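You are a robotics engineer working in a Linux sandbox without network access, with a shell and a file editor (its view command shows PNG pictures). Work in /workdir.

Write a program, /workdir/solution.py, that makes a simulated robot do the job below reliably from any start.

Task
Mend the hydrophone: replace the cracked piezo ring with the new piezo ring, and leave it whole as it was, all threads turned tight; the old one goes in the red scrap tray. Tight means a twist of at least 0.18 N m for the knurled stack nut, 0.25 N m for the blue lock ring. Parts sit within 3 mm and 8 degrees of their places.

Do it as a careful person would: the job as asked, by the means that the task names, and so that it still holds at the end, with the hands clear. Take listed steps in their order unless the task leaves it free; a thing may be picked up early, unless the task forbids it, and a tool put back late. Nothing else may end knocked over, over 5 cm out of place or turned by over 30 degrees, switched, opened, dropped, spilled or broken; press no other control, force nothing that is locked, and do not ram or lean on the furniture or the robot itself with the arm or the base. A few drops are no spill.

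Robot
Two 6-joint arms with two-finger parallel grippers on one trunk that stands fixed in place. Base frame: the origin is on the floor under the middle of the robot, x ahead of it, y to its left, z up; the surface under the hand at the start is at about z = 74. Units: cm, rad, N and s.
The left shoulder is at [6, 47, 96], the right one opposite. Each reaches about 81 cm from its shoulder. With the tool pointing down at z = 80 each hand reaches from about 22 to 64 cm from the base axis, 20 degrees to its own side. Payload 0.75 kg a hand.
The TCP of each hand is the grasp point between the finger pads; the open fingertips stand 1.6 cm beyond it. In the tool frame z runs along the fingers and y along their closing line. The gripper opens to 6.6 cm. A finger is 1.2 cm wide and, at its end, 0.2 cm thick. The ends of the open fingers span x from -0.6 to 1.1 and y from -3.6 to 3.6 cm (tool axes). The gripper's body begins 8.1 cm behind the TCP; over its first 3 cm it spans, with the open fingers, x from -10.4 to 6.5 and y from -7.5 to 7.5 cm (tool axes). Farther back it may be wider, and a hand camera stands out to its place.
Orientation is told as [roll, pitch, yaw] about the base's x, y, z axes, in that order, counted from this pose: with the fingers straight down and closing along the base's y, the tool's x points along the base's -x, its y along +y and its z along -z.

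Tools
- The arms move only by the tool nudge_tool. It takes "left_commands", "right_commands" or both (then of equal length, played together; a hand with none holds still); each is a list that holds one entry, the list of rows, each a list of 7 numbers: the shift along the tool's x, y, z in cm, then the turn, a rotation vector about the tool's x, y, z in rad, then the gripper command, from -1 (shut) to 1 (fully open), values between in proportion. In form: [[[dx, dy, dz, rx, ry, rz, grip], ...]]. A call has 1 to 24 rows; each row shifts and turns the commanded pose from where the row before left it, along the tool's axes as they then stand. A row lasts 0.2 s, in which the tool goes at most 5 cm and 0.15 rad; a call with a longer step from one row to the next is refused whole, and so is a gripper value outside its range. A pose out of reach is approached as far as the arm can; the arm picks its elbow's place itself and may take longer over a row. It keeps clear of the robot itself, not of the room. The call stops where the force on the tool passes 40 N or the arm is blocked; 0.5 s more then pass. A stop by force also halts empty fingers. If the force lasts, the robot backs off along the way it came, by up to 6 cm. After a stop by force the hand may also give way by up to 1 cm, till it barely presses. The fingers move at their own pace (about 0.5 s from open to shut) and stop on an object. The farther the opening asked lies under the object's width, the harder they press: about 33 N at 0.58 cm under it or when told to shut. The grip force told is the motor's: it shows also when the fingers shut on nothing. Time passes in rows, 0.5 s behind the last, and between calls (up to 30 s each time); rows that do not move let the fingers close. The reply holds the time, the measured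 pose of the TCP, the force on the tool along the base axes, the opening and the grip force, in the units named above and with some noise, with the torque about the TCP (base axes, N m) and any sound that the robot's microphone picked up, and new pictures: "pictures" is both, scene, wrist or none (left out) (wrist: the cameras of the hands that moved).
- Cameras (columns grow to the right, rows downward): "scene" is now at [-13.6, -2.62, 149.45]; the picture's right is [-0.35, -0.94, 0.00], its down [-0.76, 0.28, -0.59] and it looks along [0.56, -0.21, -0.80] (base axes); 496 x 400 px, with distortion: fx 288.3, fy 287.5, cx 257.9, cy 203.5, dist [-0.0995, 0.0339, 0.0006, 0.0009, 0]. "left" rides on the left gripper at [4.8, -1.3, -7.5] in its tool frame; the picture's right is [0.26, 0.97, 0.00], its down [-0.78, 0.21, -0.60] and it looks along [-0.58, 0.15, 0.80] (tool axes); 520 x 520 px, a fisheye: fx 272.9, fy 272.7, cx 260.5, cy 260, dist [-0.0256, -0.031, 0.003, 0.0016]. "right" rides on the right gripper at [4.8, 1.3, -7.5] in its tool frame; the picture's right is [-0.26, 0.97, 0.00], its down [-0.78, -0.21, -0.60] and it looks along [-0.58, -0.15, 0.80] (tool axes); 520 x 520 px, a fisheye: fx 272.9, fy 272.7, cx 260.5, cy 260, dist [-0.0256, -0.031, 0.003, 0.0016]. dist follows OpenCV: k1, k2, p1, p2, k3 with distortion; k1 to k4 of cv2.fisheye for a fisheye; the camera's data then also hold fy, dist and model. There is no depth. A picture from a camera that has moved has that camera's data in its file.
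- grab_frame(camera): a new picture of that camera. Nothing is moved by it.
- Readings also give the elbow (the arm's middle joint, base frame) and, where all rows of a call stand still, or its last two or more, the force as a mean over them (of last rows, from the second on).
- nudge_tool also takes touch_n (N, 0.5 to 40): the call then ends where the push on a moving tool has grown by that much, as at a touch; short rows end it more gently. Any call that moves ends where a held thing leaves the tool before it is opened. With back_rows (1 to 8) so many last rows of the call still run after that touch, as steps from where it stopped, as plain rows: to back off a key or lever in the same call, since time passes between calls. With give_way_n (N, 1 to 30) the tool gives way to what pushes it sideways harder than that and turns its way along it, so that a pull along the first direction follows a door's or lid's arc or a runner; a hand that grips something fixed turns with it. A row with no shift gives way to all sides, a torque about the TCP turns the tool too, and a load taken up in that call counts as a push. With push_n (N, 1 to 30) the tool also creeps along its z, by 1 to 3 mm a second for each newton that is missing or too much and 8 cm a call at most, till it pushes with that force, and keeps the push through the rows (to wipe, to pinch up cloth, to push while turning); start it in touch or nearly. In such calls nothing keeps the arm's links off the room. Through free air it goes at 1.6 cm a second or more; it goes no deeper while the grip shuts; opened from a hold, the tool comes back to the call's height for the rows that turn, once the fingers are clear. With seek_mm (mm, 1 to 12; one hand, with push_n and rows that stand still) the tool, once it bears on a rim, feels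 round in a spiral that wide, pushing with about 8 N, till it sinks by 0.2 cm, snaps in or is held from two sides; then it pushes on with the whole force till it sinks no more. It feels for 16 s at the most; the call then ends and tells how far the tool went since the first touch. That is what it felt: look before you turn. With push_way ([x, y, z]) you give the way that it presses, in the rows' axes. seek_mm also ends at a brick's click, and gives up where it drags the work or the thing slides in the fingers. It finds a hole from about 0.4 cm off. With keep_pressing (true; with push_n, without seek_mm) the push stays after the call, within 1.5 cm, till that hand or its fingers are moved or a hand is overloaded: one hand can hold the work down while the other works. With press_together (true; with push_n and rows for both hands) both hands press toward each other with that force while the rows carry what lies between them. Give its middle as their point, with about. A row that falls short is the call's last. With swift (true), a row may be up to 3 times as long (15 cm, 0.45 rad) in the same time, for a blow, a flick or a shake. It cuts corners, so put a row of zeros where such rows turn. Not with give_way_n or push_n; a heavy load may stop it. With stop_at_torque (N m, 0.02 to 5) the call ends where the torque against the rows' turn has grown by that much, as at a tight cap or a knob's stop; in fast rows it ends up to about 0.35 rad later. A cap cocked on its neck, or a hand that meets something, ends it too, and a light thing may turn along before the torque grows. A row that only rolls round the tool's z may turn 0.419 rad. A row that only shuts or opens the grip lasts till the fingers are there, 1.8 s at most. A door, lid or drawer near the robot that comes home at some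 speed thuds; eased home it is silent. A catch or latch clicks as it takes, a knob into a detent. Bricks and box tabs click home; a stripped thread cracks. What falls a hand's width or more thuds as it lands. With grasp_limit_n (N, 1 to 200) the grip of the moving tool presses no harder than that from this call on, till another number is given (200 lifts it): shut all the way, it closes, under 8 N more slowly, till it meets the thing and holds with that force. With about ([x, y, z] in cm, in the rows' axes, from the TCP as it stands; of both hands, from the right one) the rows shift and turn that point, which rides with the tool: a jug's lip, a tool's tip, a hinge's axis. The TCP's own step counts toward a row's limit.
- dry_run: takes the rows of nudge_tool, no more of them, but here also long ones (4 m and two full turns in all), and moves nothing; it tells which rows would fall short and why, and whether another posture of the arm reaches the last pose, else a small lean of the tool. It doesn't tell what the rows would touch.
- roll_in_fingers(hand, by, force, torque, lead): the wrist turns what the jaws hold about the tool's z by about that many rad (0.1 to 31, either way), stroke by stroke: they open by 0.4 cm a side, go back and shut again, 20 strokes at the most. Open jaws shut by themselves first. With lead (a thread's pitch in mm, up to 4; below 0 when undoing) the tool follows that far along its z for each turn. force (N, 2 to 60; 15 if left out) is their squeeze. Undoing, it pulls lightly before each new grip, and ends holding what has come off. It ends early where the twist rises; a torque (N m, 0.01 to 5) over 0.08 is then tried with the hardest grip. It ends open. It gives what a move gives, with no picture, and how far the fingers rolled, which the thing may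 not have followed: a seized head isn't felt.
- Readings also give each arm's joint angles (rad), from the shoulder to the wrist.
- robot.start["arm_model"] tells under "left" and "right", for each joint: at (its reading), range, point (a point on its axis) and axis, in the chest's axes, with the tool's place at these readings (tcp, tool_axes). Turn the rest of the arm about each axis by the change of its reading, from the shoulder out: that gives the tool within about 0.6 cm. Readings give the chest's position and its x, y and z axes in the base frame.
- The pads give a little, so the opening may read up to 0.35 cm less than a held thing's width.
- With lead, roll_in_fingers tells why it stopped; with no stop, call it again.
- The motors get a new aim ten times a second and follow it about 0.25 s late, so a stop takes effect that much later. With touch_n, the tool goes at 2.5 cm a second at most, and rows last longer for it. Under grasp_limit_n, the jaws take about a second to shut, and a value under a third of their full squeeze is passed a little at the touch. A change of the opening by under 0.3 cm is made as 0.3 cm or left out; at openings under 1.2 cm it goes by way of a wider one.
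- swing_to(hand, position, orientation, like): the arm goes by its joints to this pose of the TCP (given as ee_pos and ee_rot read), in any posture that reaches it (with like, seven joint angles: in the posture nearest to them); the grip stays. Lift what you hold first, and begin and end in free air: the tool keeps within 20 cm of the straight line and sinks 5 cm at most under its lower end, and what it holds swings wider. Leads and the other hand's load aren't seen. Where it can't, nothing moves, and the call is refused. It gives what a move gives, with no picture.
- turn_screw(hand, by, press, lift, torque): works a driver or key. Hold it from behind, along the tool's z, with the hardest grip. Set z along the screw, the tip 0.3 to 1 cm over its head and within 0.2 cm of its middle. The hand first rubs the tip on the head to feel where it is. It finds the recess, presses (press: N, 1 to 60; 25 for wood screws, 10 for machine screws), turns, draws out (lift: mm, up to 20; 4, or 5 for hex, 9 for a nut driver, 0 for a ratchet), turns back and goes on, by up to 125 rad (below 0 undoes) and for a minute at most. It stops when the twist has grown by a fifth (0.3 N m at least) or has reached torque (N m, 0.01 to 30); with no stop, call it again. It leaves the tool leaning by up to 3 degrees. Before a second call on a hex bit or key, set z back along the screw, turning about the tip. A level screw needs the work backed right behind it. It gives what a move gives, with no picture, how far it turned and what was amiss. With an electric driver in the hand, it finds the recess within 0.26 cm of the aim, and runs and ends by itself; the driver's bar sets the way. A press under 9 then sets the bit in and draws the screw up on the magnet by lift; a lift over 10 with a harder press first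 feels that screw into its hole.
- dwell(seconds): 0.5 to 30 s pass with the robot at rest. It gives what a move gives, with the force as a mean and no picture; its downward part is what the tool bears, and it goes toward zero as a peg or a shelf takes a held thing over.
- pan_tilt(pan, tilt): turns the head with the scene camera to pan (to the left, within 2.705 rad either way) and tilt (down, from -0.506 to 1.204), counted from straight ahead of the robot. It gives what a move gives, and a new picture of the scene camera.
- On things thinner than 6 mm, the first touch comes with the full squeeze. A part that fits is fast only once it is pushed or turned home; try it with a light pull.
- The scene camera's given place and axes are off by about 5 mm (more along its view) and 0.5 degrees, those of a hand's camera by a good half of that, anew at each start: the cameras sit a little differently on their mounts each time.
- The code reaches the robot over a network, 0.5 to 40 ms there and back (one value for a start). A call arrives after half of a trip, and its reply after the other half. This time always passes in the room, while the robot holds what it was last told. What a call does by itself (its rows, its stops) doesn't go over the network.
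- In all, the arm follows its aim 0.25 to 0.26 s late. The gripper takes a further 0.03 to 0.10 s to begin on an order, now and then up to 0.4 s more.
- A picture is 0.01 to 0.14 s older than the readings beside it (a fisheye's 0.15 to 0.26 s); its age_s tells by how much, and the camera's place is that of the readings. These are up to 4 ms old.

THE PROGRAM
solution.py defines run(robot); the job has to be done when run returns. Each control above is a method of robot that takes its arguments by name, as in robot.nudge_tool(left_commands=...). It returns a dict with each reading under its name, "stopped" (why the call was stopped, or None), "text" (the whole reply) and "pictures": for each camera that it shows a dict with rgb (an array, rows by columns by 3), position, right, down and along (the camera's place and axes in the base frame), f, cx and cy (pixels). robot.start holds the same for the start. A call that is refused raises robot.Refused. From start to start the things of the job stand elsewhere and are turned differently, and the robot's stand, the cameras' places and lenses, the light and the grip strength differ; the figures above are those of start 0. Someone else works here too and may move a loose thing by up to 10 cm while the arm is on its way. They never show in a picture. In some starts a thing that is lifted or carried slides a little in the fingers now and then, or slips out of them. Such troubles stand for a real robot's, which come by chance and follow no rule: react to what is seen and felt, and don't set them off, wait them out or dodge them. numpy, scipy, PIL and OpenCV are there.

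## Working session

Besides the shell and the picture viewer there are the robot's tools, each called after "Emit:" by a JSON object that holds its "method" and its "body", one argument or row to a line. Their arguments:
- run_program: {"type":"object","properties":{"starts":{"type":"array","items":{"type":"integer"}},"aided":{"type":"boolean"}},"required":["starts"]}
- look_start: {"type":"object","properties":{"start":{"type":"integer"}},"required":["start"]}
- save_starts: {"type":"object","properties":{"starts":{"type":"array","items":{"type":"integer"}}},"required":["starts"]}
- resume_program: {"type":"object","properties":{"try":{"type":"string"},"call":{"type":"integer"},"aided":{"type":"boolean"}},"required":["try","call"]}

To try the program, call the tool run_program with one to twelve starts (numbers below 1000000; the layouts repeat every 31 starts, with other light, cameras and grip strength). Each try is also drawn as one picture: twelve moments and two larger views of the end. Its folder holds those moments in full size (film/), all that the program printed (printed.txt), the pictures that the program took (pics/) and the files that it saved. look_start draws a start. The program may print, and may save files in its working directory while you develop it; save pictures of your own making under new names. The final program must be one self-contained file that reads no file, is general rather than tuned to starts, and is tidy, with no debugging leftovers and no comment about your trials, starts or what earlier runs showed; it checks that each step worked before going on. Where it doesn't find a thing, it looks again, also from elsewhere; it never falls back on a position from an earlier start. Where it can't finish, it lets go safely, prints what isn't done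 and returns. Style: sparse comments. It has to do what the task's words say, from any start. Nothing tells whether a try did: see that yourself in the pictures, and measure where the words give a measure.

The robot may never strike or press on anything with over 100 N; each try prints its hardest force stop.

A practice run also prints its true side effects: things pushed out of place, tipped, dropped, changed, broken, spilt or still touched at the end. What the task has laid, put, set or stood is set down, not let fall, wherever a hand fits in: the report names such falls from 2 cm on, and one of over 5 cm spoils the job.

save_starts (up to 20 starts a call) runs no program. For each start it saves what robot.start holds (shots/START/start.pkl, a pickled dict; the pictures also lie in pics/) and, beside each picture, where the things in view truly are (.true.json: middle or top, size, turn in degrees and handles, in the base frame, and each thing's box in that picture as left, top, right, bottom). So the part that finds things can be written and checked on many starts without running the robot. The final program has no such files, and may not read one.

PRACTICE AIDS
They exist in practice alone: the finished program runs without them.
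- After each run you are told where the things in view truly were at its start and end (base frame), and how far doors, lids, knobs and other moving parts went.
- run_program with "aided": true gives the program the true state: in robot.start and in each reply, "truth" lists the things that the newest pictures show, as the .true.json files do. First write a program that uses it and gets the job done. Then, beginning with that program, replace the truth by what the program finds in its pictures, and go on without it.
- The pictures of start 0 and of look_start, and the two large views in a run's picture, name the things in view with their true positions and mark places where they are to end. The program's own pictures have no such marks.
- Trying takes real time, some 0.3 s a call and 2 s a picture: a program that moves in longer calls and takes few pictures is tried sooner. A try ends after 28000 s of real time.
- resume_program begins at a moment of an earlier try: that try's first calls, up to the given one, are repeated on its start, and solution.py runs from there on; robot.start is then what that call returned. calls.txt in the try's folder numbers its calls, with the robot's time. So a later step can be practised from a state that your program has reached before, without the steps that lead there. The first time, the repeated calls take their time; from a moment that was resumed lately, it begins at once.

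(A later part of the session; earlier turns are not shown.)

```bash
cd /workdir; wc -l src/*; cat src/a_geom.py src/b_view.py src/c_shape.py
```

```text
  119 src/a_geom.py
  107 src/b_view.py
  138 src/c_shape.py
  249 src/d_arm.py
   95 src/e_find.py
   67 src/f_calib.py
   58 src/g_room.py
  106 src/h_plan.py
   48 src/i_part.py
  212 src/j_job.py
  255 src/k_job.py
   90 src/l_job.py
  212 src/m_job.py
  109 src/n_main.py
 1865 total
"""Replace the cracked piezo ring of the hydrophone. Lengths in cm, angles in rad."""
from collections import namedtuple
from copy import copy
from functools import partial

import cv2
import numpy as np
from scipy.ndimage import maximum_filter
from scipy.optimize import least_squares
from scipy.spatial.transform import Rotation

TABLE = 74.0
PAD = np.array([0.37, 0, 1.6])  # from the TCP to the middle of the fingertips: the point that all poses refer to
UP = np.array([0., 0., 1.])
DOWN = np.diag([-1., 1., -1.])
norm = np.linalg.norm
rad = np.radians
TURN = 2 * np.pi


class Trouble(Exception):
    """A step could not be finished."""


class Dropped(Trouble):
    """What the hand held has left it."""


def unit(v):
    return v / norm(v, axis=-1, keepdims=True)


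def wrap(a):
    return (a + np.pi) % (2 * np.pi) - np.pi


def rotation(v):
    return cv2.Rodrigues(np.asarray(v, float))[0]


def rotvec(R):
    return Rotation.from_matrix(R).as_rotvec()


def heading(a):
    return np.array([np.cos(a), np.sin(a), 0.])


def bearing(v):
    return np.arctan2(v[1], v[0])


def at(xy, z):
    return np.array([xy[0], xy[1], z], float)


def gap(a, b):
    return np.hypot(a[0] - b[0], a[1] - b[1])


def tool(yaw, lean=0.):
    """Fingers down, leaning forward along yaw; the camera trails and the bracket leads."""
    return rotation(yaw * UP) @ rotation([0, -lean, 0]) @ DOWN


def flipped(yaw, lean):
    """As tool(), rolled by half a turn: the camera is on top."""
    return tool(yaw, lean) @ np.diag([-1., -1., 1.])


def upright(axis):
    """The least rotation that takes the vertical to axis."""
    return rotation(np.cross(UP, axis) / np.sinc(np.arccos(np.clip(axis[2], -1, 1)) / np.pi))


class Kinematics:
    def __init__(self, start, side):
        model = start['arm_model'][side]
        self.used = [i for i, a in enumerate(model['axis']) if norm(a) > 0.5]
        axes, origin = np.array(start['chest axes'], float).T, np.array(start['chest position'], float)
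        self.zero = np.array(model['at'])[self.used]
        self.range = np.array(model['range'])[self.used]
        self.points = np.array(model['point'])[self.used] @ axes.T + origin
        self.axes = unit(np.array(model['axis'])[self.used] @ axes.T)
        self.frame = Rotation.from_matrix(axes @ np.array(model['tool_axes']).T).as_matrix()
        self.pad = axes @ np.array(model['tcp']) + origin + self.frame @ PAD
        self.shoulder = self.points[1]

    def forward(self, q, jacobian=False):
        R, t, axes, points = np.eye(3), np.zeros(3), [], []
        for axis, point, angle in zip(self.axes, self.points, q - self.zero):
            axes.append(R @ axis)
            points.append(R @ point + t)
            Q = rotation(axis * angle)
            t, R = R @ (point - Q @ point) + t, R @ Q
        p = R @ self.pad + t
        if not jacobian:
            return p, R @ self.frame
        axes = np.array(axes)
        return p, R @ self.frame, np.vstack([np.cross(axes, p - np.array(points)).T, axes.T])

    def inverse(self, p, R, q):
        """Joints for a pose near q, and the error that is left."""
        weight = np.array([1, 1, 1, 30, 30, 30.])
        q = np.array(q, float)
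        for _ in range(40):
            p0, R0, J = self.forward(q, True)
            e = np.r_[p - p0, rotvec(R @ R0.T)] * weight
            if norm(e) < 1e-3:
                break
            J = J * weight[:, None]
            step = np.linalg.solve(J.T @ J + 0.05 * np.eye(6), J.T @ e)
            q = q + step * min(1, 0.3 / np.abs(step).max())
        return q, norm(e)

    def room(self, q):
        return min((q - self.range[:, 0]).min(), (self.range[:, 1] - q).min())


# A finger's corners, and the lines along which it stands out against what lies behind it, for a shut gripper.
FINGER_HULL = np.array([(1.05, 0, 1.6), (-0.1, 0, 1.6), (1.05, 0.25, 1.6), (2.6, 0, -4.4), (2.6, 1.8, -4.4),
                        (-1.5, 0, -6.5), (-1.5, 2.5, -6.5), (3.5, 0.1, -5.2), (3.5, 3.5, -5.2), (3.0, 0.1, -6.8),
                        (3.0, 3.5, -6.8)]) - PAD
FINGER_LINES = np.array([[(0.925, 0.33, 1.37), (1.533, 1.61, -1.62)], [(0.15, 0, 1.6), (0.635, 0, 1.6)],
                         [(-1.41, 0.36, -2.08), (-0.17, 0.02, 1.37)]]) - PAD


class View:
    """A picture with its lens and its pose in the base frame."""

    def __init__(self, picture):
        self.rgb = picture['rgb']
        self.image = cv2.GaussianBlur(self.rgb.astype(np.float32), (0, 0), 0.7)
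        self.p = np.array(picture['position'], float)
        axes = np.array([picture['right'], picture['down'], picture['along']], float).T
        self.R = Rotation.from_matrix(axes).as_matrix()
        self.f = np.array([picture['f'], picture.get('fy', picture['f'])])
        self.c = np.array([picture['cx'], picture['cy']])
        self.k = np.array(picture['dist'], float)
        self.fisheye = picture.get('model') == 'fisheye'
        self.hand = None

    def pixels(self, X):
        k = self.k
        if self.fisheye:
            r = np.hypot(X[..., 0], X[..., 1]) + 1e-12
            t = np.arctan2(r, X[..., 2])
            s = np.minimum(t * t, 1.5)
            d = t * (1 + s * (k[0] + s * (k[1] + s * (k[2] + s * k[3]))))
            return X[..., :2] * (d / r)[..., None] * self.f + self.c
        depth = np.maximum(X[..., 2], 1e-3)
        x, y = X[..., 0] / depth, X[..., 1] / depth
        s = np.minimum(x * x + y * y, 2.)
        g = 1 + s * (k[0] + s * (k[1] + s * k[4]))
        return np.stack([x * g + 2 * k[2] * x * y + k[3] * (s + 2 * x * x),
                         y * g + k[2] * (s + 2 * y * y) + 2 * k[3] * x * y], -1) * self.f + self.c

    def project(self, X):
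        return self.pixels((np.asarray(X, float) - self.p) @ self.R)

    def sample(self, image, uv):
        uv = np.asarray(uv, np.float32)
        flat = uv.reshape(-1, 2)
        n = len(flat)
        flat = np.vstack([flat, np.zeros((-n % 256 + 256, 2), np.float32)]).reshape(-1, 256, 2)
        out = cv2.remap(image, flat, None, cv2.INTER_LINEAR, borderMode=cv2.BORDER_REPLICATE)
        return out.reshape(-1, *image.shape[2:])[:n].reshape(*uv.shape[:-1], *image.shape[2:])

    def sees(self, X, margin=0.12):
        """Which points lie in the picture and clear of the camera's own fingers."""
        uv = self.project(X)
        size = np.array(self.rgb.shape[1::-1])
        seen = ((uv > 3) & (uv < size - 4)).all(-1)
        if self.fisheye:
            seen &= norm(uv - self.c, axis=-1) < 0.52 * size[0]
        if self.hand is None:
            return seen
        p, R, width = self.hand
        eye, local = (self.p - p) @ R, (X - p) @ R
        for side in (-1, 1):
            corners = np.array([[x + margin * sx, side * (width / 2 + y + margin * sy), z + margin]
                                for x, y, z in FINGER_HULL for sx in (-1, 1) for sy in (-1, 1)])
            mask = np.zeros(self.rgb.shape[:2], np.uint8)
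            cv2.fillConvexPoly(mask, cv2.convexHull(self.project(corners @ R.T + p).astype(np.int32)), 1)
            beyond = np.maximum(side * local[..., 1], side * eye[1]) > width / 2 - margin
            seen &= ~(beyond & (self.sample(mask, uv) > 0))
        return seen

    def normals(self, X, tangents):
        uv = self.project(X)
        t = unit(self.project(X + 0.01 * tangents) - uv)
        return uv, np.stack([t[:, 1], -t[:, 0]], -1)

    def edges(self, uv, normal, reach, colour=None):
        """Offset and strength of the best edge along each normal; colour asks for one kind of step."""
        t = np.arange(-reach - 1, reach + 1.01, 0.5)
        line = uv[:, None] + t[None, :, None] * normal[:, None]
        along = np.stack([-normal[:, 1], normal[:, 0]], -1)[:, None]
        profile = sum(self.sample(self.image, line + s * along) for s in (-1, 0, 1)) / 3
        step = profile[:, 2:] - profile[:, :-2]
        g = norm(step, axis=-1) if colour is None else step @ colour
        t = t[2:-2]
        a, b, c = g[:, :-2], g[:, 1:-1], g[:, 2:]
        merit = np.where((b >= a) & (b >= c) & (b > 0), np.sqrt(np.abs(b)) / (1 + (t / reach) ** 2), 0)
        i, k = np.arange(len(uv)), merit.argmax(1)
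        a, b, c = a[i, k], b[i, k], c[i, k]
        fine = np.clip(0.5 * (a - c) / np.minimum(a - 2 * b + c, -1e-6), -1, 1)
        return t[k] + 0.5 * fine, np.where(merit[i, k] > 0, b, 0)

    def rays(self, uv):
        m = (np.asarray(uv, float) - self.c) / self.f
        X = np.concatenate([m, np.ones_like(m[..., :1])], -1)
        if self.fisheye:
            d = np.hypot(m[..., 0], m[..., 1]) + 1e-12
            t = d
            for _ in range(10):
                t = np.minimum(d / np.polyval([*self.k[::-1], 1], np.minimum(t * t, 1.5)), 1.5)
            X[..., :2] *= (np.tan(t) / d)[..., None]
        else:
            for _ in range(10):
                X[..., :2] += m - (self.pixels(X) - self.c) / self.f
        return unit(X) @ self.R.T

    def on_level(self, uv, z):
        ray = self.rays(uv)
        return self.p + ray * ((z - self.p[2]) / np.minimum(ray[..., 2], -1e-3))[..., None]


# A turned shape, heights from its foot: solids (radius, bore, bottom, top), rims (radius, height) and
# sides (radius, bottom, top).
Shape = namedtuple('Shape', 'solids rims sides top')
Fit = namedtuple('Fit', 'foot axis score')


def unhidden(shape, points, eye):
    """Which points the shape does not hide from the eye, all in the shape's own frame."""
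    seen, ray = np.ones(len(points), bool), eye - points
    rise = np.where(np.abs(ray[:, 2]) < 1e-6, 1e-6, ray[:, 2])
    nearest = -(points[:, :2] * ray[:, :2]).sum(1) / ((ray[:, :2] ** 2).sum(1) + 1e-9)
    for r, bore, z0, z1 in shape.solids:
        ends = (np.array([[z0 + 0.02], [z1 - 0.02]]) - points[:, 2]) / rise
        enter, leave = np.maximum(ends.min(0), 0), np.minimum(ends.max(0), 1)
        first, closest, last = (norm(points[:, :2] + s[:, None] * ray[:, :2], axis=1)
                                for s in (enter, np.clip(nearest, enter, leave), leave))
        seen &= (leave <= enter) | (closest > r - 0.01) | (np.maximum(first, last) < bore)
    return seen


def outline(shape, foot, axis, view):
    """Points and tangents of the edges that the view can see, in the shape's own frame."""
    Q = upright(axis)
    eye = (view.p - foot) @ Q
    points, tangents = [], []
    for r, z in shape.rims:
        a = np.linspace(0, 2 * np.pi, int(14 + 18 * r), endpoint=False)
        points.append(np.c_[r * np.cos(a), r * np.sin(a), np.full(len(a), z)])
        tangents.append(np.c_[-np.sin(a), np.cos(a), 0 * a])
    for r, z0, z1 in shape.sides:
        if gap(eye, (0, 0)) > 1.1 * r:
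            z = np.linspace(z0, z1, int(4 + 3 * (z1 - z0)))[1:-1]
            for s in (-1, 1):
                a = bearing(eye) + s * np.arccos(r / gap(eye, (0, 0)))
                points.append(r * heading(a) + z[:, None] * UP)
                tangents.append(np.tile(s * UP, (len(z), 1)))
    points, tangents = np.vstack(points), np.vstack(tangents)
    seen = view.sees(points @ Q.T + foot) & unhidden(shape, points, eye)
    return points[seen], tangents[seen]


def edge_scorer(view, blur):
    """A function that tells how well sets of points lie on edges of the right direction."""
    smooth = cv2.GaussianBlur(view.image, (0, 0), blur)
    gx, gy = cv2.Sobel(smooth, cv2.CV_32F, 1, 0, scale=0.125), cv2.Sobel(smooth, cv2.CV_32F, 0, 1, scale=0.125)
    tensor = np.dstack([(gx * gx).sum(2), (gx * gy).sum(2), (gy * gy).sum(2)])

    def score(points, normal):
        J, (nx, ny) = view.sample(tensor, view.project(points)), normal.T
        across = np.maximum(J[..., 0] * nx * nx + 2 * J[..., 1] * nx * ny + J[..., 2] * ny * ny, 0)
        total = J[..., 0] + J[..., 2] + 1e-6
        return ((across / total) ** 8 * np.sqrt(total) / (np.sqrt(total) + 12 / blur)).mean(-1)
    return score


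def search(view, shape, foot, side, rise, tilt, count=10):
    """The likeliest poses on a grid: shifted by up to side and rise, then tilted about the top."""
    points, tangents = outline(shape, foot, UP, view)
    high = np.flatnonzero(points[:, 2] > (shape.top - 2 if tilt else -1))
    if len(high) < 12:
        return []
    top, normal = foot + shape.top * UP, view.normals(points + foot, tangents)[1]
    pixel = norm(top - view.p) / view.f[0]
    step = max(1.2 * pixel, side / 36)
    span = np.arange(-np.ceil(side / step), np.ceil(side / step) + 1) * step
    ray = (top - view.p) / max(view.p[2] - top[2], 0.3 * norm(top - view.p))
    depths = np.linspace(-rise, rise, 1 + 2 * int(np.ceil(rise / 0.4)))
    shifts = np.stack(np.meshgrid(span, span, [0.], indexing='ij'), -1) + depths[:, None] * ray
    high, score = high[::1 + len(high) // 70], edge_scorer(view, 0.5 * step / pixel)
    merit = np.array([score(points[high] + foot + row[..., None, :], normal[high]) for row in shifts])
    merit -= 0.02 * (norm(shifts[..., :2], axis=-1) / side) ** 2
    peaks = merit == maximum_filter(merit, 3)
    span = np.linspace(-tilt, tilt, 1 + 2 * int(tilt / 0.015))
    axes = unit(np.array([[x, y, 1] for x in span for y in span]))
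    leaning = np.array([(points - shape.top * UP) @ upright(axis).T for axis in axes])
    poses = []
    for shift in shifts[peaks][np.argsort(-merit[peaks])[:count]]:
        axis = axes[np.argmax(score(leaning + top + shift, normal))]
        poses.append((top + shift - shape.top * axis, axis))
    return poses


def refine(view, shape, foot, axis, spread, tilt):
    """Pull a pose onto the edges; spread (x, y, z) and tilt say how far it may be off."""
    middle = foot + shape.top * axis
    sigma = np.r_[spread, tilt, tilt] + 1e-5
    x, score = np.zeros(5), 0.

    def pose(x):
        a = unit(axis + [x[3], x[4], 0])
        return middle + x[:3] - shape.top * a, a

    for reach in (2, 2, 1.5, 1.5):
        f, a = pose(x)
        points, tangents = outline(shape, f, a, view)
        if len(points) < 12:
            return Fit(f, a, 0.)
        Q = upright(a)
        uv, normal = view.normals(points @ Q.T + f, tangents @ Q.T)
        offset, strength = view.edges(uv, normal, reach)
        moved = [pose(x + d) for d in 1e-4 * np.eye(5)]
        J = np.array([((view.project(points @ upright(a).T + f) - uv) * normal).sum(1) for f, a in moved]).T / 1e-4
        step = np.zeros(5)
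        for _ in range(5):
            w = strength ** 2 / (strength ** 2 + 60) / (1 + ((J @ step - offset) / (0.3 * reach)) ** 2)
            step = np.linalg.solve(J.T * w @ J + np.diag(sigma ** -2), J.T @ (w * offset) - x / sigma ** 2)
        x = x + step
        score = np.mean(np.exp(-((J @ step - offset) / 0.7) ** 2) * strength ** 2 / (strength ** 2 + 20))
    in_sight = len(points) / sum(14 + 18 * r for r, _ in shape.rims)
    return Fit(*pose(x), score * min(1, in_sight / 0.3))


def locate(view, shape, foot, side, rise=0.4, tilt=0.):
    """The best fit of a shape that stands about upright near foot, or None. Hops shake it off neighbouring edges."""
    def best(poses):
        fits = [refine(view, shape, *pose, [0.5, 0.5, 0.1 + rise / 2], 0.02 + tilt / 2) for pose in poses]
        return max(fits, key=lambda fit: fit.score, default=Fit(foot, UP, 0.))

    fit = best(search(view, shape, foot, side, rise, tilt))
    for _ in range(4):
        ray = fit.foot + shape.top * fit.axis - view.p
        hops = [0.011 * norm(ray) * heading(a) + s * min(0.05 * norm(ray), rise) * unit(ray)
                for a in np.arange(6) * np.pi / 3 for s in (-1, 0, 1)]
        other = best([(fit.foot + hop, fit.axis) for hop in hops])
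        if other.score < fit.score + 0.01:
            break
        fit = other
    return fit if fit.score > 0.35 else None


def standing(view, shape, fit, level, doubt=1.):
    """The foot of a fitted shape, slid along the line of sight to a known level unless that is further than doubt."""
    top = fit.foot + shape.top * fit.axis
    if abs(fit.foot[2] - level) < doubt:
        top = view.on_level(view.project(top), level + shape.top)
    return top - shape.top * UP
```

```bash
cd /workdir; cat src/d_arm.py src/f_calib.py
```

```text
# How far each joint's command has to lead before friction lets the joint go.
PLAY = np.array([6.0, 14.0, 7.5, 1.6, 1.6, 5.0]) * 1e-3
SAG = np.array([0, -0.006, 0, 0, 0, 0])
SOFTNESS = np.array([0, 3.8, 4.4, 0, 0, 0]) * 1e-5  # rad per N cm
PACE = np.array([0.14, 0.14, 0.14, 0.2, 0.2, 0.35])
OPENING = 6.6


class Link:
    """The robot, and its newest readings."""

    def __init__(self, robot):
        self.robot, self.reply = robot, robot.start

    def call(self, name, **arguments):
        try:
            reply = getattr(self.robot, name)(**arguments)
        except self.robot.Refused as refusal:
            raise Trouble(f'{name} was refused: {refusal}') from None
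        if 'left_ee_pos' in reply:
            self.reply = reply
        return reply


class Arm:
    """One arm. Joints q are the motors' readings plus the offsets found by calibration."""

    def __init__(self, link, side):
        self.link, self.side = link, side
        self.kin = Kinematics(link.robot.start, side)
        self.offset = np.zeros(6)
        self.opening = self.told = OPENING
        self.least_width = -1.
        self.solved = (None, None)
        self.command, self.bias = self.read_pose(), np.zeros(3)
        self.sights = []
        view = View(link.robot.start['pictures'][side])
        p, R = self.read_pose()
        self.eye, self.gaze = (view.p - p) @ R, R.T @ view.R

    def reading(self, name):
        return self.link.reply[f'{self.side}_{name}']

    def read_pose(self):
        R = Rotation.from_euler('xyz', self.reading('ee_rot')).as_matrix() @ DOWN
        return self.reading('ee_pos') + R @ PAD, R

    @property
    def motors(self):
        """The joint readings are coarse; the tool's reading refines them."""
        if self.solved[0] != self.link.reply['t']:
            coarse = np.array(self.reading('joint angles'))[self.kin.used]
            self.solved = self.link.reply['t'], self.kin.inverse(*self.read_pose(), coarse)[0]
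        return self.solved[1]

    @property
    def q(self):
        return self.motors + self.offset

    @property
    def p(self):
        return self.kin.forward(self.q)[0]

    @property
    def R(self):
        return self.kin.forward(self.q)[1]

    @property
    def width(self):
        return self.reading('grip_width')

    @property
    def push(self):
        return self.reading('wrist_force')[2]

    @property
    def twist(self):
        return self.reading('ft_torque')[2]

    def facing(self, p):
        return bearing(p - self.kin.shoulder)

    def solve(self, p, R, near=None, room=0.06):
        """Joints for a pose, or None. Without near, the usual elbow-up posture with the wrist bent down."""
        if near is None:
            near = np.array([self.facing(p - 21 * R[:, 2]), 0.5, 1.3, 0, 1.2, 0])
            for _ in range(2):
                near[5] += rotvec(self.kin.forward(near)[1].T @ R)[2]
            q, miss = self.kin.inverse(p, R, near)
            q[5] = wrap(q[5])
            miss += q[4] < 0.25
        else:
            q, miss = self.kin.inverse(p, R, near)
        return q if miss < 0.02 and self.kin.room(q - self.offset) > room else None

    def reaches(self, p, R, *levels):
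        """True if the pose, also at these other levels, leaves all joints some room and the elbow bent."""
        return all(q is not None and q[2] > 0.45 for q in (self.solve(at(p, z), R, room=0.12) for z in (p[2], *levels)))

    def line(self, p, R, step, start=None):
        """Joints along the straight way to a pose."""
        q = self.q if start is None else start
        p0, R0 = self.kin.forward(q)
        turn, way = rotvec(R0.T @ R), []
        for s in np.linspace(0, 1, 2 + int(max(norm(p - p0) / step, norm(turn) / 0.12)))[1:]:
            q = self.solve(p0 + s * (p - p0), R0 @ rotation(s * turn), q, room=0.01)
            if q is None:
                raise Trouble(f'the {self.side} hand cannot reach {np.round(p, 1)}')
            way.append(q)
        return way

    def ascent(self, level):
        """Joints straight up to a level, or up and a little back where the arm is stretched."""
        for back in range(8):
            p = at(self.p, level) - back * heading(self.facing(self.p))
            q = self.solve(p, self.R, self.q, room=0.01)
            if q is not None and q[2] > 0.3:
                break
        return self.line(p, self.R, 3.)

    def sweep(self, p, R, start):
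        """Joints on the way to a pose in free air: the tool goes straight and turns as the joints do."""
        q = self.solve(p, R)
        if q is None:
            raise Trouble(f'the {self.side} hand cannot reach {np.round(p, 1)}')
        p0, way = self.kin.forward(start)[0], []
        for s in np.linspace(0, 1, 2 + int(max(norm(p - p0) / 4, np.abs((q - start) / PACE).max())))[1:]:
            between = start + s * (q - start)
            straight = self.solve(p0 + s * (p - p0), self.kin.forward(between)[1], between)
            way.append(between if straight is None else straight)
        return way

    def send(self, aims=(), may_stop=False, **options):
        """Command motor angles in turn; a plain number among them is an opening for the jaws."""
        if self.opening != self.told or not len(aims):
            aims = [self.opening, *aims]
        rows = []
        for aim in aims:
            p0, R0 = self.command
            if np.isscalar(aim):
                self.opening = self.told = aim
            else:
                p, R = self.kin.forward(aim + SAG)
                self.command = p + self.bias, R
            p, R = self.command
            shift, turn = (p - R @ PAD - p0 + R0 @ PAD) @ R0, rotvec(R0.T @ R)
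            n = 1 + int(max(norm(shift) / 4.9, norm(turn) / (0.44 if options.get('swift') else 0.148)))
            grip = float(np.clip(2 * self.opening / OPENING - 1, -1, 1))
            rows += [[*(shift @ rotation(turn * i / n) / n).tolist(), *(turn / n).tolist(), grip] for i in range(n)]
        for chunk in np.array_split(rows, 1 + (len(rows) - 1) // 24):
            reply = self.link.call('nudge_tool', **{f'{self.side}_commands': [chunk.tolist()]}, **options)
            if reply['stopped']:
                self.command, self.bias = self.read_pose(), np.zeros(3)
                break
        if self.width < self.least_width:
            self.least_width = -1.
            raise Dropped(f'the {self.side} hand lost its load at {np.round(self.p, 1)}')
        if reply['stopped'] and not may_stop:
            raise Trouble(f'the {self.side} hand was stopped at {np.round(self.p, 1)}: {reply["stopped"]}')
        return reply

    def follow(self, way, exact=False, **options):
        """Take the joints along a way, leading each by its play; an exact move ends in the middle of the play."""
        rest, lead, aims = self.motors, np.zeros(6), []
        for q in way:
            if np.isscalar(q):
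                aims.append(q)
                continue
            moves = np.abs(q - self.offset - rest) > 0.2 * PLAY
            lead = np.where(moves, np.sign(q - self.offset - rest), lead)
            if exact and not aims:
                aims.append(rest + 0.8 * lead * PLAY)
            rest = np.where(moves, q - self.offset, rest)
            aims.append(rest + lead * PLAY)
        return self.send([*aims, aims[-1], *[rest + 0.3 * lead * PLAY] * exact], **options)

    def shift(self, p, R=None, step=3., **options):
        return self.follow(self.line(p, self.R if R is None else R, step), **options)

    def settle(self, p, R, within=0.1, step=1., tries=5):
        """Move till the readings agree with a pose; true if they do. Only then is what the misses taught kept."""
        bias = self.bias
        for tried in range(tries + 1):
            if norm((self.p - p) / within) < 1 and norm(rotvec(self.R.T @ R)) < 0.04:
                return True
            if tried < tries:
                self.follow(self.line(p, R, step), exact=True)
                miss = np.clip(p - self.p, -0.6, 0.6)
                self.bias = self.bias + np.where(np.abs(miss) > 0.25, 0.7, 0.35) * miss
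        if norm(self.p - p) > 0.25:
            self.bias = bias
        return False

    def orbit(self, p, yaw, by, step, rise=0., start=None):
        """Joints that turn the upright tool about the vertical through p."""
        q, way = self.q if start is None else start, []
        for s in np.linspace(0, 1, 2 + int(abs(by) / step))[1:]:
            q = self.solve(p + s * rise * UP, tool(yaw + s * by), q, room=0.01)
            if q is None:
                raise Trouble(f'the {self.side} wrist cannot turn that far')
            way.append(q)
        return way

    def pressing(self, way, force):
        """A way along a surface, with the joints strained so that the tool bears straight down on it."""
        return [q - force * SOFTNESS * self.kin.forward(q, True)[2][2] for q in way]

    def go(self, p, R, level):
        """Up to a level, across and down again, unless the hand is as good as there."""
        way = [self.q]
        if gap(self.p, p) > 4 or norm(rotvec(self.R.T @ R)) > 0.3:
            if self.p[2] < level - 0.7:
                way += self.ascent(level)
                way += way[-1:]
            way += self.sweep(at(p, max(level, p[2])), R, way[-1])
        if norm(self.kin.forward(way[-1])[0] - p) > 0.8:
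            way += way[1:][-1:] + self.line(p, R, 3., way[-1])
        if way[1:]:
            self.follow(way[1:], swift=True)
        if norm(self.p - p) > 2.5:
            raise Trouble(f'the {self.side} arm got no further than {np.round(self.p, 1)}')

    def open(self, opening=OPENING):
        self.opening, self.least_width = opening, -1.
        self.send()

    def grip(self, force, low, high):
        """Shut the jaws; true if they stop between these widths."""
        self.opening = 0.
        self.send(grasp_limit_n=force)
        held = low <= self.width <= high
        self.least_width = low - 0.3 if held else -1.
        return held

    def relax(self):
        """Take the strain off whatever the hand touches."""
        self.send([self.motors])

    def look(self):
        view = View(self.send(pictures='wrist')['pictures'][self.side])
        view.motors, view.width = self.motors, self.width
        return self.posed(view)

    def posed(self, view):
        p, R = self.kin.forward(view.motors + self.offset)
        view.p, view.R, view.hand = p + R @ self.eye, R @ self.gaze, (p, R, view.width)
        return view


MOUNT_SPREAD = np.array([0.35, 0.35, 0.35, 0.006, 0.006, 0.006])
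OFFSET_SPREAD = rad([3, 1, 1, 3, 2, 4])


def fit_mount(arm, views):
    """Find where the camera really sits from the outline of the fingers, which is the same in all views."""
    view = copy(views[0])
    view.image = np.mean([v.image for v in views], 0)
    points, tangents = [], []
    for side in (-1, 1):
        for (a, b), n in zip(FINGER_LINES, (10, 4, 10)):
            points.append((np.linspace(a, b, n) + [0, view.width / 2, 0]) * [1, side, 1])
            tangents.append(np.tile(unit(b - a) * [side, 1, side], (n, 1)))
    points, tangents = np.vstack(points), np.vstack(tangents)

    def seen(m):
        view.p, view.R = arm.eye + m[:3], arm.gaze @ rotation(m[3:])
        return view.normals(points, tangents)

    normal = seen(np.zeros(6))[1]
    light = np.log(view.image.mean(2) + 15)
    shifts = np.mgrid[-16:17, -16:17, -8:9].reshape(3, -1).T * [0.08, 0.06, 0.14]
    uv = view.project(points - shifts[:, None])
    contrast = np.tanh(3 * (view.sample(light, uv + 2 * normal) - view.sample(light, uv - 2 * normal))).mean(1)
    m = np.r_[shifts[np.argmax(contrast - 0.05 * (shifts ** 2).sum(1))], 0, 0, 0]
    uv, normal = seen(m)
    for reach in (3, 2, 2):
        offset, strength = view.edges(uv, normal, reach, np.ones(3) / 3)
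        found, way = uv + offset[:, None] * normal, normal * (strength > 4)[:, None]
        fit = least_squares(lambda m: np.r_[((seen(m)[0] - found) * way).sum(1) / 0.4, m / MOUNT_SPREAD], m,
                            loss='soft_l1')
        m = fit.x
        uv, normal = seen(m)
    arm.eye, arm.gaze = view.p, view.R
    return np.mean((np.abs(fit.fun[:-6]) < 1.5) & (strength > 4))


def fit_joints(arm):
    """Joint offsets from arm.sights: groups of (motors, point in the camera's frame), each of the cage's top.

    The first joint's offset does not show in them; it is taken to leave the fingertips where they are read.
    """
    def facing(offset):
        return arm.facing(arm.kin.forward(arm.sights[0][0][0] + offset)[0])

    def tops(offset):
        for group in arm.sights:
            poses = [arm.kin.forward(motors + offset) for motors, _ in group]
            points = np.array([point for _, point in group])
            seen = np.array([p + R @ (arm.eye + arm.gaze @ point) for (p, R), point in zip(poses, points)])
            rays = unit(np.array([R @ arm.gaze @ point for (_, R), point in zip(poses, points)]))
            yield seen, rays, norm(points, axis=1)

    def misfit(x):
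        out = [x[:6] / OFFSET_SPREAD, [(facing(x[:6]) - facing(0)) / 0.01]]
        for (seen, rays, distance), xy in zip(tops(x[:6]), x[6:].reshape(-1, 2)):
            e = seen - at(xy, TABLE + WHOLE.top)
            out.append(((e - 0.75 * (e * rays).sum(1, keepdims=True) * rays) / (0.003 * distance[:, None])).ravel())
        return np.concatenate(out)

    x = np.r_[arm.offset, np.ravel([np.median(seen, 0)[:2] for seen, _, _ in tops(arm.offset)])]
    for loss in ('linear', 'cauchy'):
        x = least_squares(misfit, x, loss=loss, f_scale=2, x_scale=np.r_[OFFSET_SPREAD, np.ones(len(x) - 6)]).x
    arm.offset = x[:6]
    return at(x[-2:], TABLE), norm(misfit(x)[7:].reshape(-1, 3), axis=1)[-len(arm.sights[-1]):]
```

```bash
cd /workdir; cat src/g_room.py src/h_plan.py src/i_part.py
```

```text
# The hand as balls (x, y, z, radius) in the tool's frame; a finger's y counts from its inner face.
FINGER_BALLS = np.array([(0.4, 0.1, 1.2, 0.55), (0.3, 0.3, 0.3, 0.85), (0.2, 0.6, -1, 1.35), (0.1, 1, -2.6, 1.9),
                         (0.2, 1.5, -4.6, 2.4), (0.5, 1.6, -6.3, 2.6)])
BODY_BALLS = np.array([*[(0, y, -9.6, 2.2) for y in (-5.5, -2, 2, 5.5)], (4.4, 0, -8.6, 2.5), (-4.5, 0, -11, 2.6),
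                       (-9.2, 0, -11.2, 2.7), (0, 0, -13, 4), (0, 0, -17, 4), (0, 0, -21, 4.5)])


def hand_balls(p, R, opening):
    finger = FINGER_BALLS + [0, opening / 2, 0, 0]
    balls = np.vstack([finger, finger * [1, -1, 1, 1], BODY_BALLS])
    return np.asarray(p)[..., None, :] + (balls[:, :3] - PAD) @ np.swapaxes(R, -1, -2), balls[:, 3]


# What is in the way is a list of upright blocks: x, y, half length, half width, angle, rounding, top.
def post(xy, radius, top):
    return [xy[0], xy[1], 0, 0, 0, radius, top]


def box(x0, x1, y0, y1, top):
    return [(x0 + x1) / 2, (y0 + y1) / 2, (x1 - x0) / 2, (y1 - y0) / 2, 0, 0, top]


def tray_block(tray):
    return [*tray.middle[:2], *TRAY_HALF, tray.angle, 0, TABLE + TRAY_HEIGHT]


def tray_walls(tray):
    (a, b), top = TRAY_HALF, TABLE + TRAY_HEIGHT
    return [[*(tray.middle + d * heading(tray.angle + turn))[:2], 0.15, length, tray.angle + turn, 0, top]
            for d, length, turn in ((a, b, 0), (b, a, np.pi / 2), (a, b, np.pi), (b, a, -np.pi / 2))]


def body_blocks(foot, gland=None):
    stub = post(foot, 4.2, TABLE + 2.9) if gland is None else post(foot + 3.3 * heading(gland), 0.9, TABLE + 2.9)
    return [stub, post(foot, 2.8, TABLE + 5.6), post(foot, 2.2, TABLE + WHOLE.top)]


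def hand_blocks(p, R, opening):
    return [post(c, r, c[2] + r) for c, r in zip(*hand_balls(p, R, opening))]


def surroundings(mat, back=55.):
    """The robot's stand, the kits on either side of the mat, and the leaflet that leans back behind it."""
    return [box(-20, 19.5, -70, 70, TABLE + 10), box(20, 80, mat.right - 40, mat.right - 4.5, TABLE + 5),
            box(20, 80, mat.left + 3, mat.left + 40, TABLE + 1.6), box(47, 80, mat.left + 5, mat.left + 40, TABLE + 11),
            *[box(max(back, 55) + 2 * i, 99, -70, 70, TABLE + 4 * i + 4) for i in range(7)]]


def clearance(centres, radii, blocks):
    """The least distance from a set of balls (the last axis but one) to the blocks."""
    x, y, length, width, angle, rounding, top = np.array(blocks, float).T
    dx, dy, above = centres[..., :1] - x, centres[..., 1:2] - y, centres[..., 2:] - top
    u = np.abs(dx * np.cos(angle) + dy * np.sin(angle)) - length
    v = np.abs(dy * np.cos(angle) - dx * np.sin(angle)) - width
    side = np.hypot(np.maximum(u, 0), np.maximum(v, 0)) - rounding
    return (np.where(above > 0, np.hypot(np.maximum(side, 0), above), side).min(-1) - radii).min(-1)


LEANS = rad([0, 8, 15, 22, 29, 35, 42, 50])
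HOLD_LEAN = rad(46)
CRUISE = TABLE + 15
HAND_OPENING, HOLD_OPENING = 4.4, 3.3
# The room to spare, and the holder's angle to the line from its shoulder, that are tried in turn.
HOLD_CHOICES = [(2., 36), (1.5, 36), (1., 36), (1., 48), (1., 24), (0.6, 36), (1., 60), (0.6, 48), (0.6, 24), (0.6, 60)]
Plan = namedtuple('Plan', 'worker holder mover station heading route spots margin')


def best_pose(arm, p, lean, blocks, opening):
    """The clearance and the orientation of the roomiest way to stand at p with this lean."""
    swings = rad(np.arange(-45, 46, 7.5) if lean else np.arange(-150, 151, 10))
    poses = np.array([tool(arm.facing(p) + swing, lean) for swing in swings])
    room = clearance(*hand_balls(p, poses, opening), blocks)
    for i in np.argsort(0.1 * np.abs(swings) - np.minimum(room, 2)):
        if room[i] > 0 and arm.reaches(p, poses[i], CRUISE + p[2] - TABLE):
            return room[i], poses[i]
    return -1., None


def best_poses(arms, points, blocks, opening=HAND_OPENING):
    """The arm, and an orientation for each point, to take a thing from one to the next with the same lean."""
    best = (0., None, None)
    for arm in arms:
        for lean in LEANS:
            if max(gap(p, arm.kin.shoulder) for p in points) < 58 + 22 * np.sin(lean):
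                rooms, poses = zip(*[best_pose(arm, p, lean, blocks, opening) for p in points])
                if min(rooms) > 1.2:
                    return arm, poses
                best = max(best, (min(rooms), arm, poses), key=lambda choice: choice[0])
    return best[1:]


def hold_pose(foot, way, back=0.):
    """Where the holder pinches the cable gland, which points at it."""
    R = flipped(way, HOLD_LEAN)
    return foot - 3.5 * heading(way) + 1.75 * UP - back * R[:, 2], R


def drag_route(arm, start, goal, blocks, margin=1.):
    """The shortest way for the hydrophone, straight or with one bend, that keeps its gland off the blocks."""
    bends = (start + goal) / 2 + np.array([(x, y, 0) for x in range(-14, 15, 2) for y in range(-14, 15, 2)])
    bends = bends[norm((bends - arm.kin.shoulder)[:, :2], axis=1) < max(64, gap(start, arm.kin.shoulder))]
    room = clearance(np.r_[np.linspace(start, bends, 12), np.linspace(bends, goal, 12)].swapaxes(0, 1), 4.2, blocks)
    bends = bends[room > min(margin, clearance(start[None], 4.2, blocks) - 0.1)]
    return len(bends) and [start, min(bends, key=lambda p: gap(p, start) ** 2 + gap(p, goal) ** 2), goal]


def parking(worker, station, way, mat, blocks, margin):
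    """Places for two tall and six small parts that the upright hand can get at, or None."""
    places = np.array([at((x, y), TABLE) for x in np.arange(26, 53, 1.25) for y in np.arange(-46, 30, 1.25)])
    places = places[over_mat(mat, places, 2 + margin) & (norm(places - station, axis=1) < 26)
                    & (unit(places - station + 1e-6) @ heading(way) > -0.6)]
    places = places[clearance(places[:, None], 3, blocks) > margin]
    distance = norm((places - worker.kin.shoulder)[:, :2], axis=1)
    poses = np.array([tool(worker.facing(station) + swing) for swing in rad(np.arange(-135, 136, 22.5))])
    balls = hand_balls(places[:, None] + 0.3 * UP, poses, HAND_OPENING)
    room = clearance(*balls, blocks)
    for way_out in np.arange(8) * np.pi / 4:
        free, spots = room, []
        for radius, height, apart in [(2.9, 7.8, 7.), (1.9, 7., 6.)] + [(1.4, 1.4, 4.5 + margin / 2)] * 6:
            usable = np.flatnonzero((free.max(1) > margin) & (distance > 33) & (distance < 56 - (height > 2)))
            if not len(usable):
                break
            spots.append(places[usable[np.argmax(places[usable] @ heading(way_out + 0.2))]])
            free = np.minimum(free, clearance(*balls, [post(spots[-1], radius, TABLE + height)]))
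            free = np.where(norm(places - spots[-1], axis=1, keepdims=True) < apart, -1, free)
        else:
            return spots
    return None


def make_plan(arms, mat, foot, tray, ring):
    """Choose the arms' roles, where the hydrophone is worked on, and where its parts are laid out."""
    fixed = surroundings(mat) + [tray_block(tray)]
    loose = [tray_block(tray), post(ring, 1.4, TABLE + 1.4), box(0, mat.front, -70, 70, TABLE + 1)]
    stations = np.array([at((x, y), TABLE) for x in np.arange(29, 54) for y in np.arange(-34, 24)])
    picker, poses = best_poses(arms, [ring + 0.4 * UP], surroundings(mat, ring[0] + 3) + tray_walls(tray))
    if not picker:
        raise Trouble('the new piezo ring is out of reach')
    picking, choices = hand_balls(ring + 0.4 * UP, poses[0], HAND_OPENING), []
    for station in stations[over_mat(mat, stations, 4.5)]:
        worker, holder = sorted(arms, key=lambda arm: gap(station, arm.kin.shoulder))
        stretch = {arm: max(gap(p, arm.kin.shoulder) for p in (foot, station)) for arm in arms}
        mover = min(arms, key=lambda arm: stretch[arm] + 4 * (arm is holder))
        if 40 < gap(station, worker.kin.shoulder) < 54.5 and gap(station, holder.kin.shoulder) < 72:
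            cramped = station[0] > 50 or gap(station, holder.kin.shoulder) > 69
            cramped += clearance(*picking, body_blocks(station)) < 1
            cost = gap(station, foot) + max(0, stretch[mover] - 57) + 10 * cramped
            choices += [(cost, worker, holder, mover, station)] * int(stretch[mover] < 67)
    for margin, swing in HOLD_CHOICES:
        for _, worker, holder, mover, station in sorted(choices, key=lambda choice: choice[0]):
            route = clearance(station[None], 4.2, loose) > margin and drag_route(mover, foot, station, loose, margin / 2)
            for way in holder.facing(station) + rad([swing, -swing]) if route else ():
                hand = [hold_pose(station, way + turn, back) for turn in (-0.1, 0.1) for back in (0, 4)]
                if min(clearance(*hand_balls(p, R, HOLD_OPENING), fixed) for p, R in hand) < margin / 2:
                    continue
                if np.cos(way - worker.facing(station)) > 0.7 or not all(holder.reaches(p, R) for p, R in hand):
                    continue
                blocks = fixed + body_blocks(station) + [loose[1]] + hand_blocks(*hold_pose(station, way), 1.2)
                spots = parking(worker, station, way, mat, blocks, margin)
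                if spots:
                    return Plan(worker, holder, mover, station, way, route, spots, margin)
    raise Trouble('there is no room to work on the hydrophone')


STUD_TOP = 10.9
CAP_TOP = 11.8
# The level at which it is gripped when tight, pitch, turns, the widths that the jaws read on it, least twist in N m.
Thread = namedtuple('Thread', 'level pitch turns widths twist')
NUT_THREAD = Thread(10.45, 0.1, 6., (2.2, 2.58), 0.18)
RING_THREAD = Thread(4.6, 0.2, 3., (5.3, 5.9), 0.25)
CAP = Shape([(1.84, 0, 0, 6.52)], [(1.84, 0), (1.84, 6.52), (1.51, 7.)], [(1.84, 0, 6.52)], 7.)
CAGE = Shape([(2.117, 1.9, 5.9, 7.8)], [(2.117, 7.8), (1.898, 7.8)], [(2.117, 5.9, 7.8)], 7.8)


def disc(radius, height):
    rims = [(radius, height), (radius, 0), (0.31, height)]
    return Shape([(radius, 0.31, 0, height)], rims, [(radius, 0, height)], height)


def flange(stack):
    """The top of the body, which the discs of this stack hide in part."""
    level = stack[-1].seat + stack[-1].height if stack else 5.5
    return Shape([(2.44, 0, 0, 4.8), (1.45, 0, 4.8, level)], [(2.44, 4.8)], [], 4.8)


class Part:
    """Its seat is its height on the hydrophone; the fingertips take it at depth under its top and read width."""

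    def __init__(self, name, shape, seat, depth, width, force=200, thread=None):
        self.name, self.shape, self.seat, self.width = name, shape, seat, width
        self.force, self.thread, self.height, self.opening = force, thread, shape.top, width + 1.7
        self.grip = (shape.top - depth) * UP
        self.radius, self.skirt = (2.9, 0.6) if shape is CAGE else (shape.solids[0][0], 0.)
        self.foot = self.spot = self.hang = self.lost = None
        self.undone, self.askew = 0., False

    def block(self):
        return post(self.foot, self.radius, TABLE + self.height)


def piezo(name, seat):
    return Part(name, disc(1.418, 1.4), seat, 0.95, 2.7, 20)


def hydrophone():
    """What sits on the body, from the bottom up. The blue lock ring comes off with the cage."""
    return [piezo('lower piezo ring', 5.5), Part('brass electrode', disc(1.385, 0.8), 6.9, 0.45, 2.7),
            piezo('upper piezo ring', 7.7), Part('green insulator', disc(1.4, 1.), 9.1, 0.65, 2.7),
            Part('stack nut', disc(1.27, 0.9), 10.1, 0.55, 2.45, thread=NUT_THREAD),
            Part('black cap', CAP, 4.8, 2., 3.55), Part('yellow cage', CAGE, 4.8, 1.3, 4.15, thread=RING_THREAD)]
```

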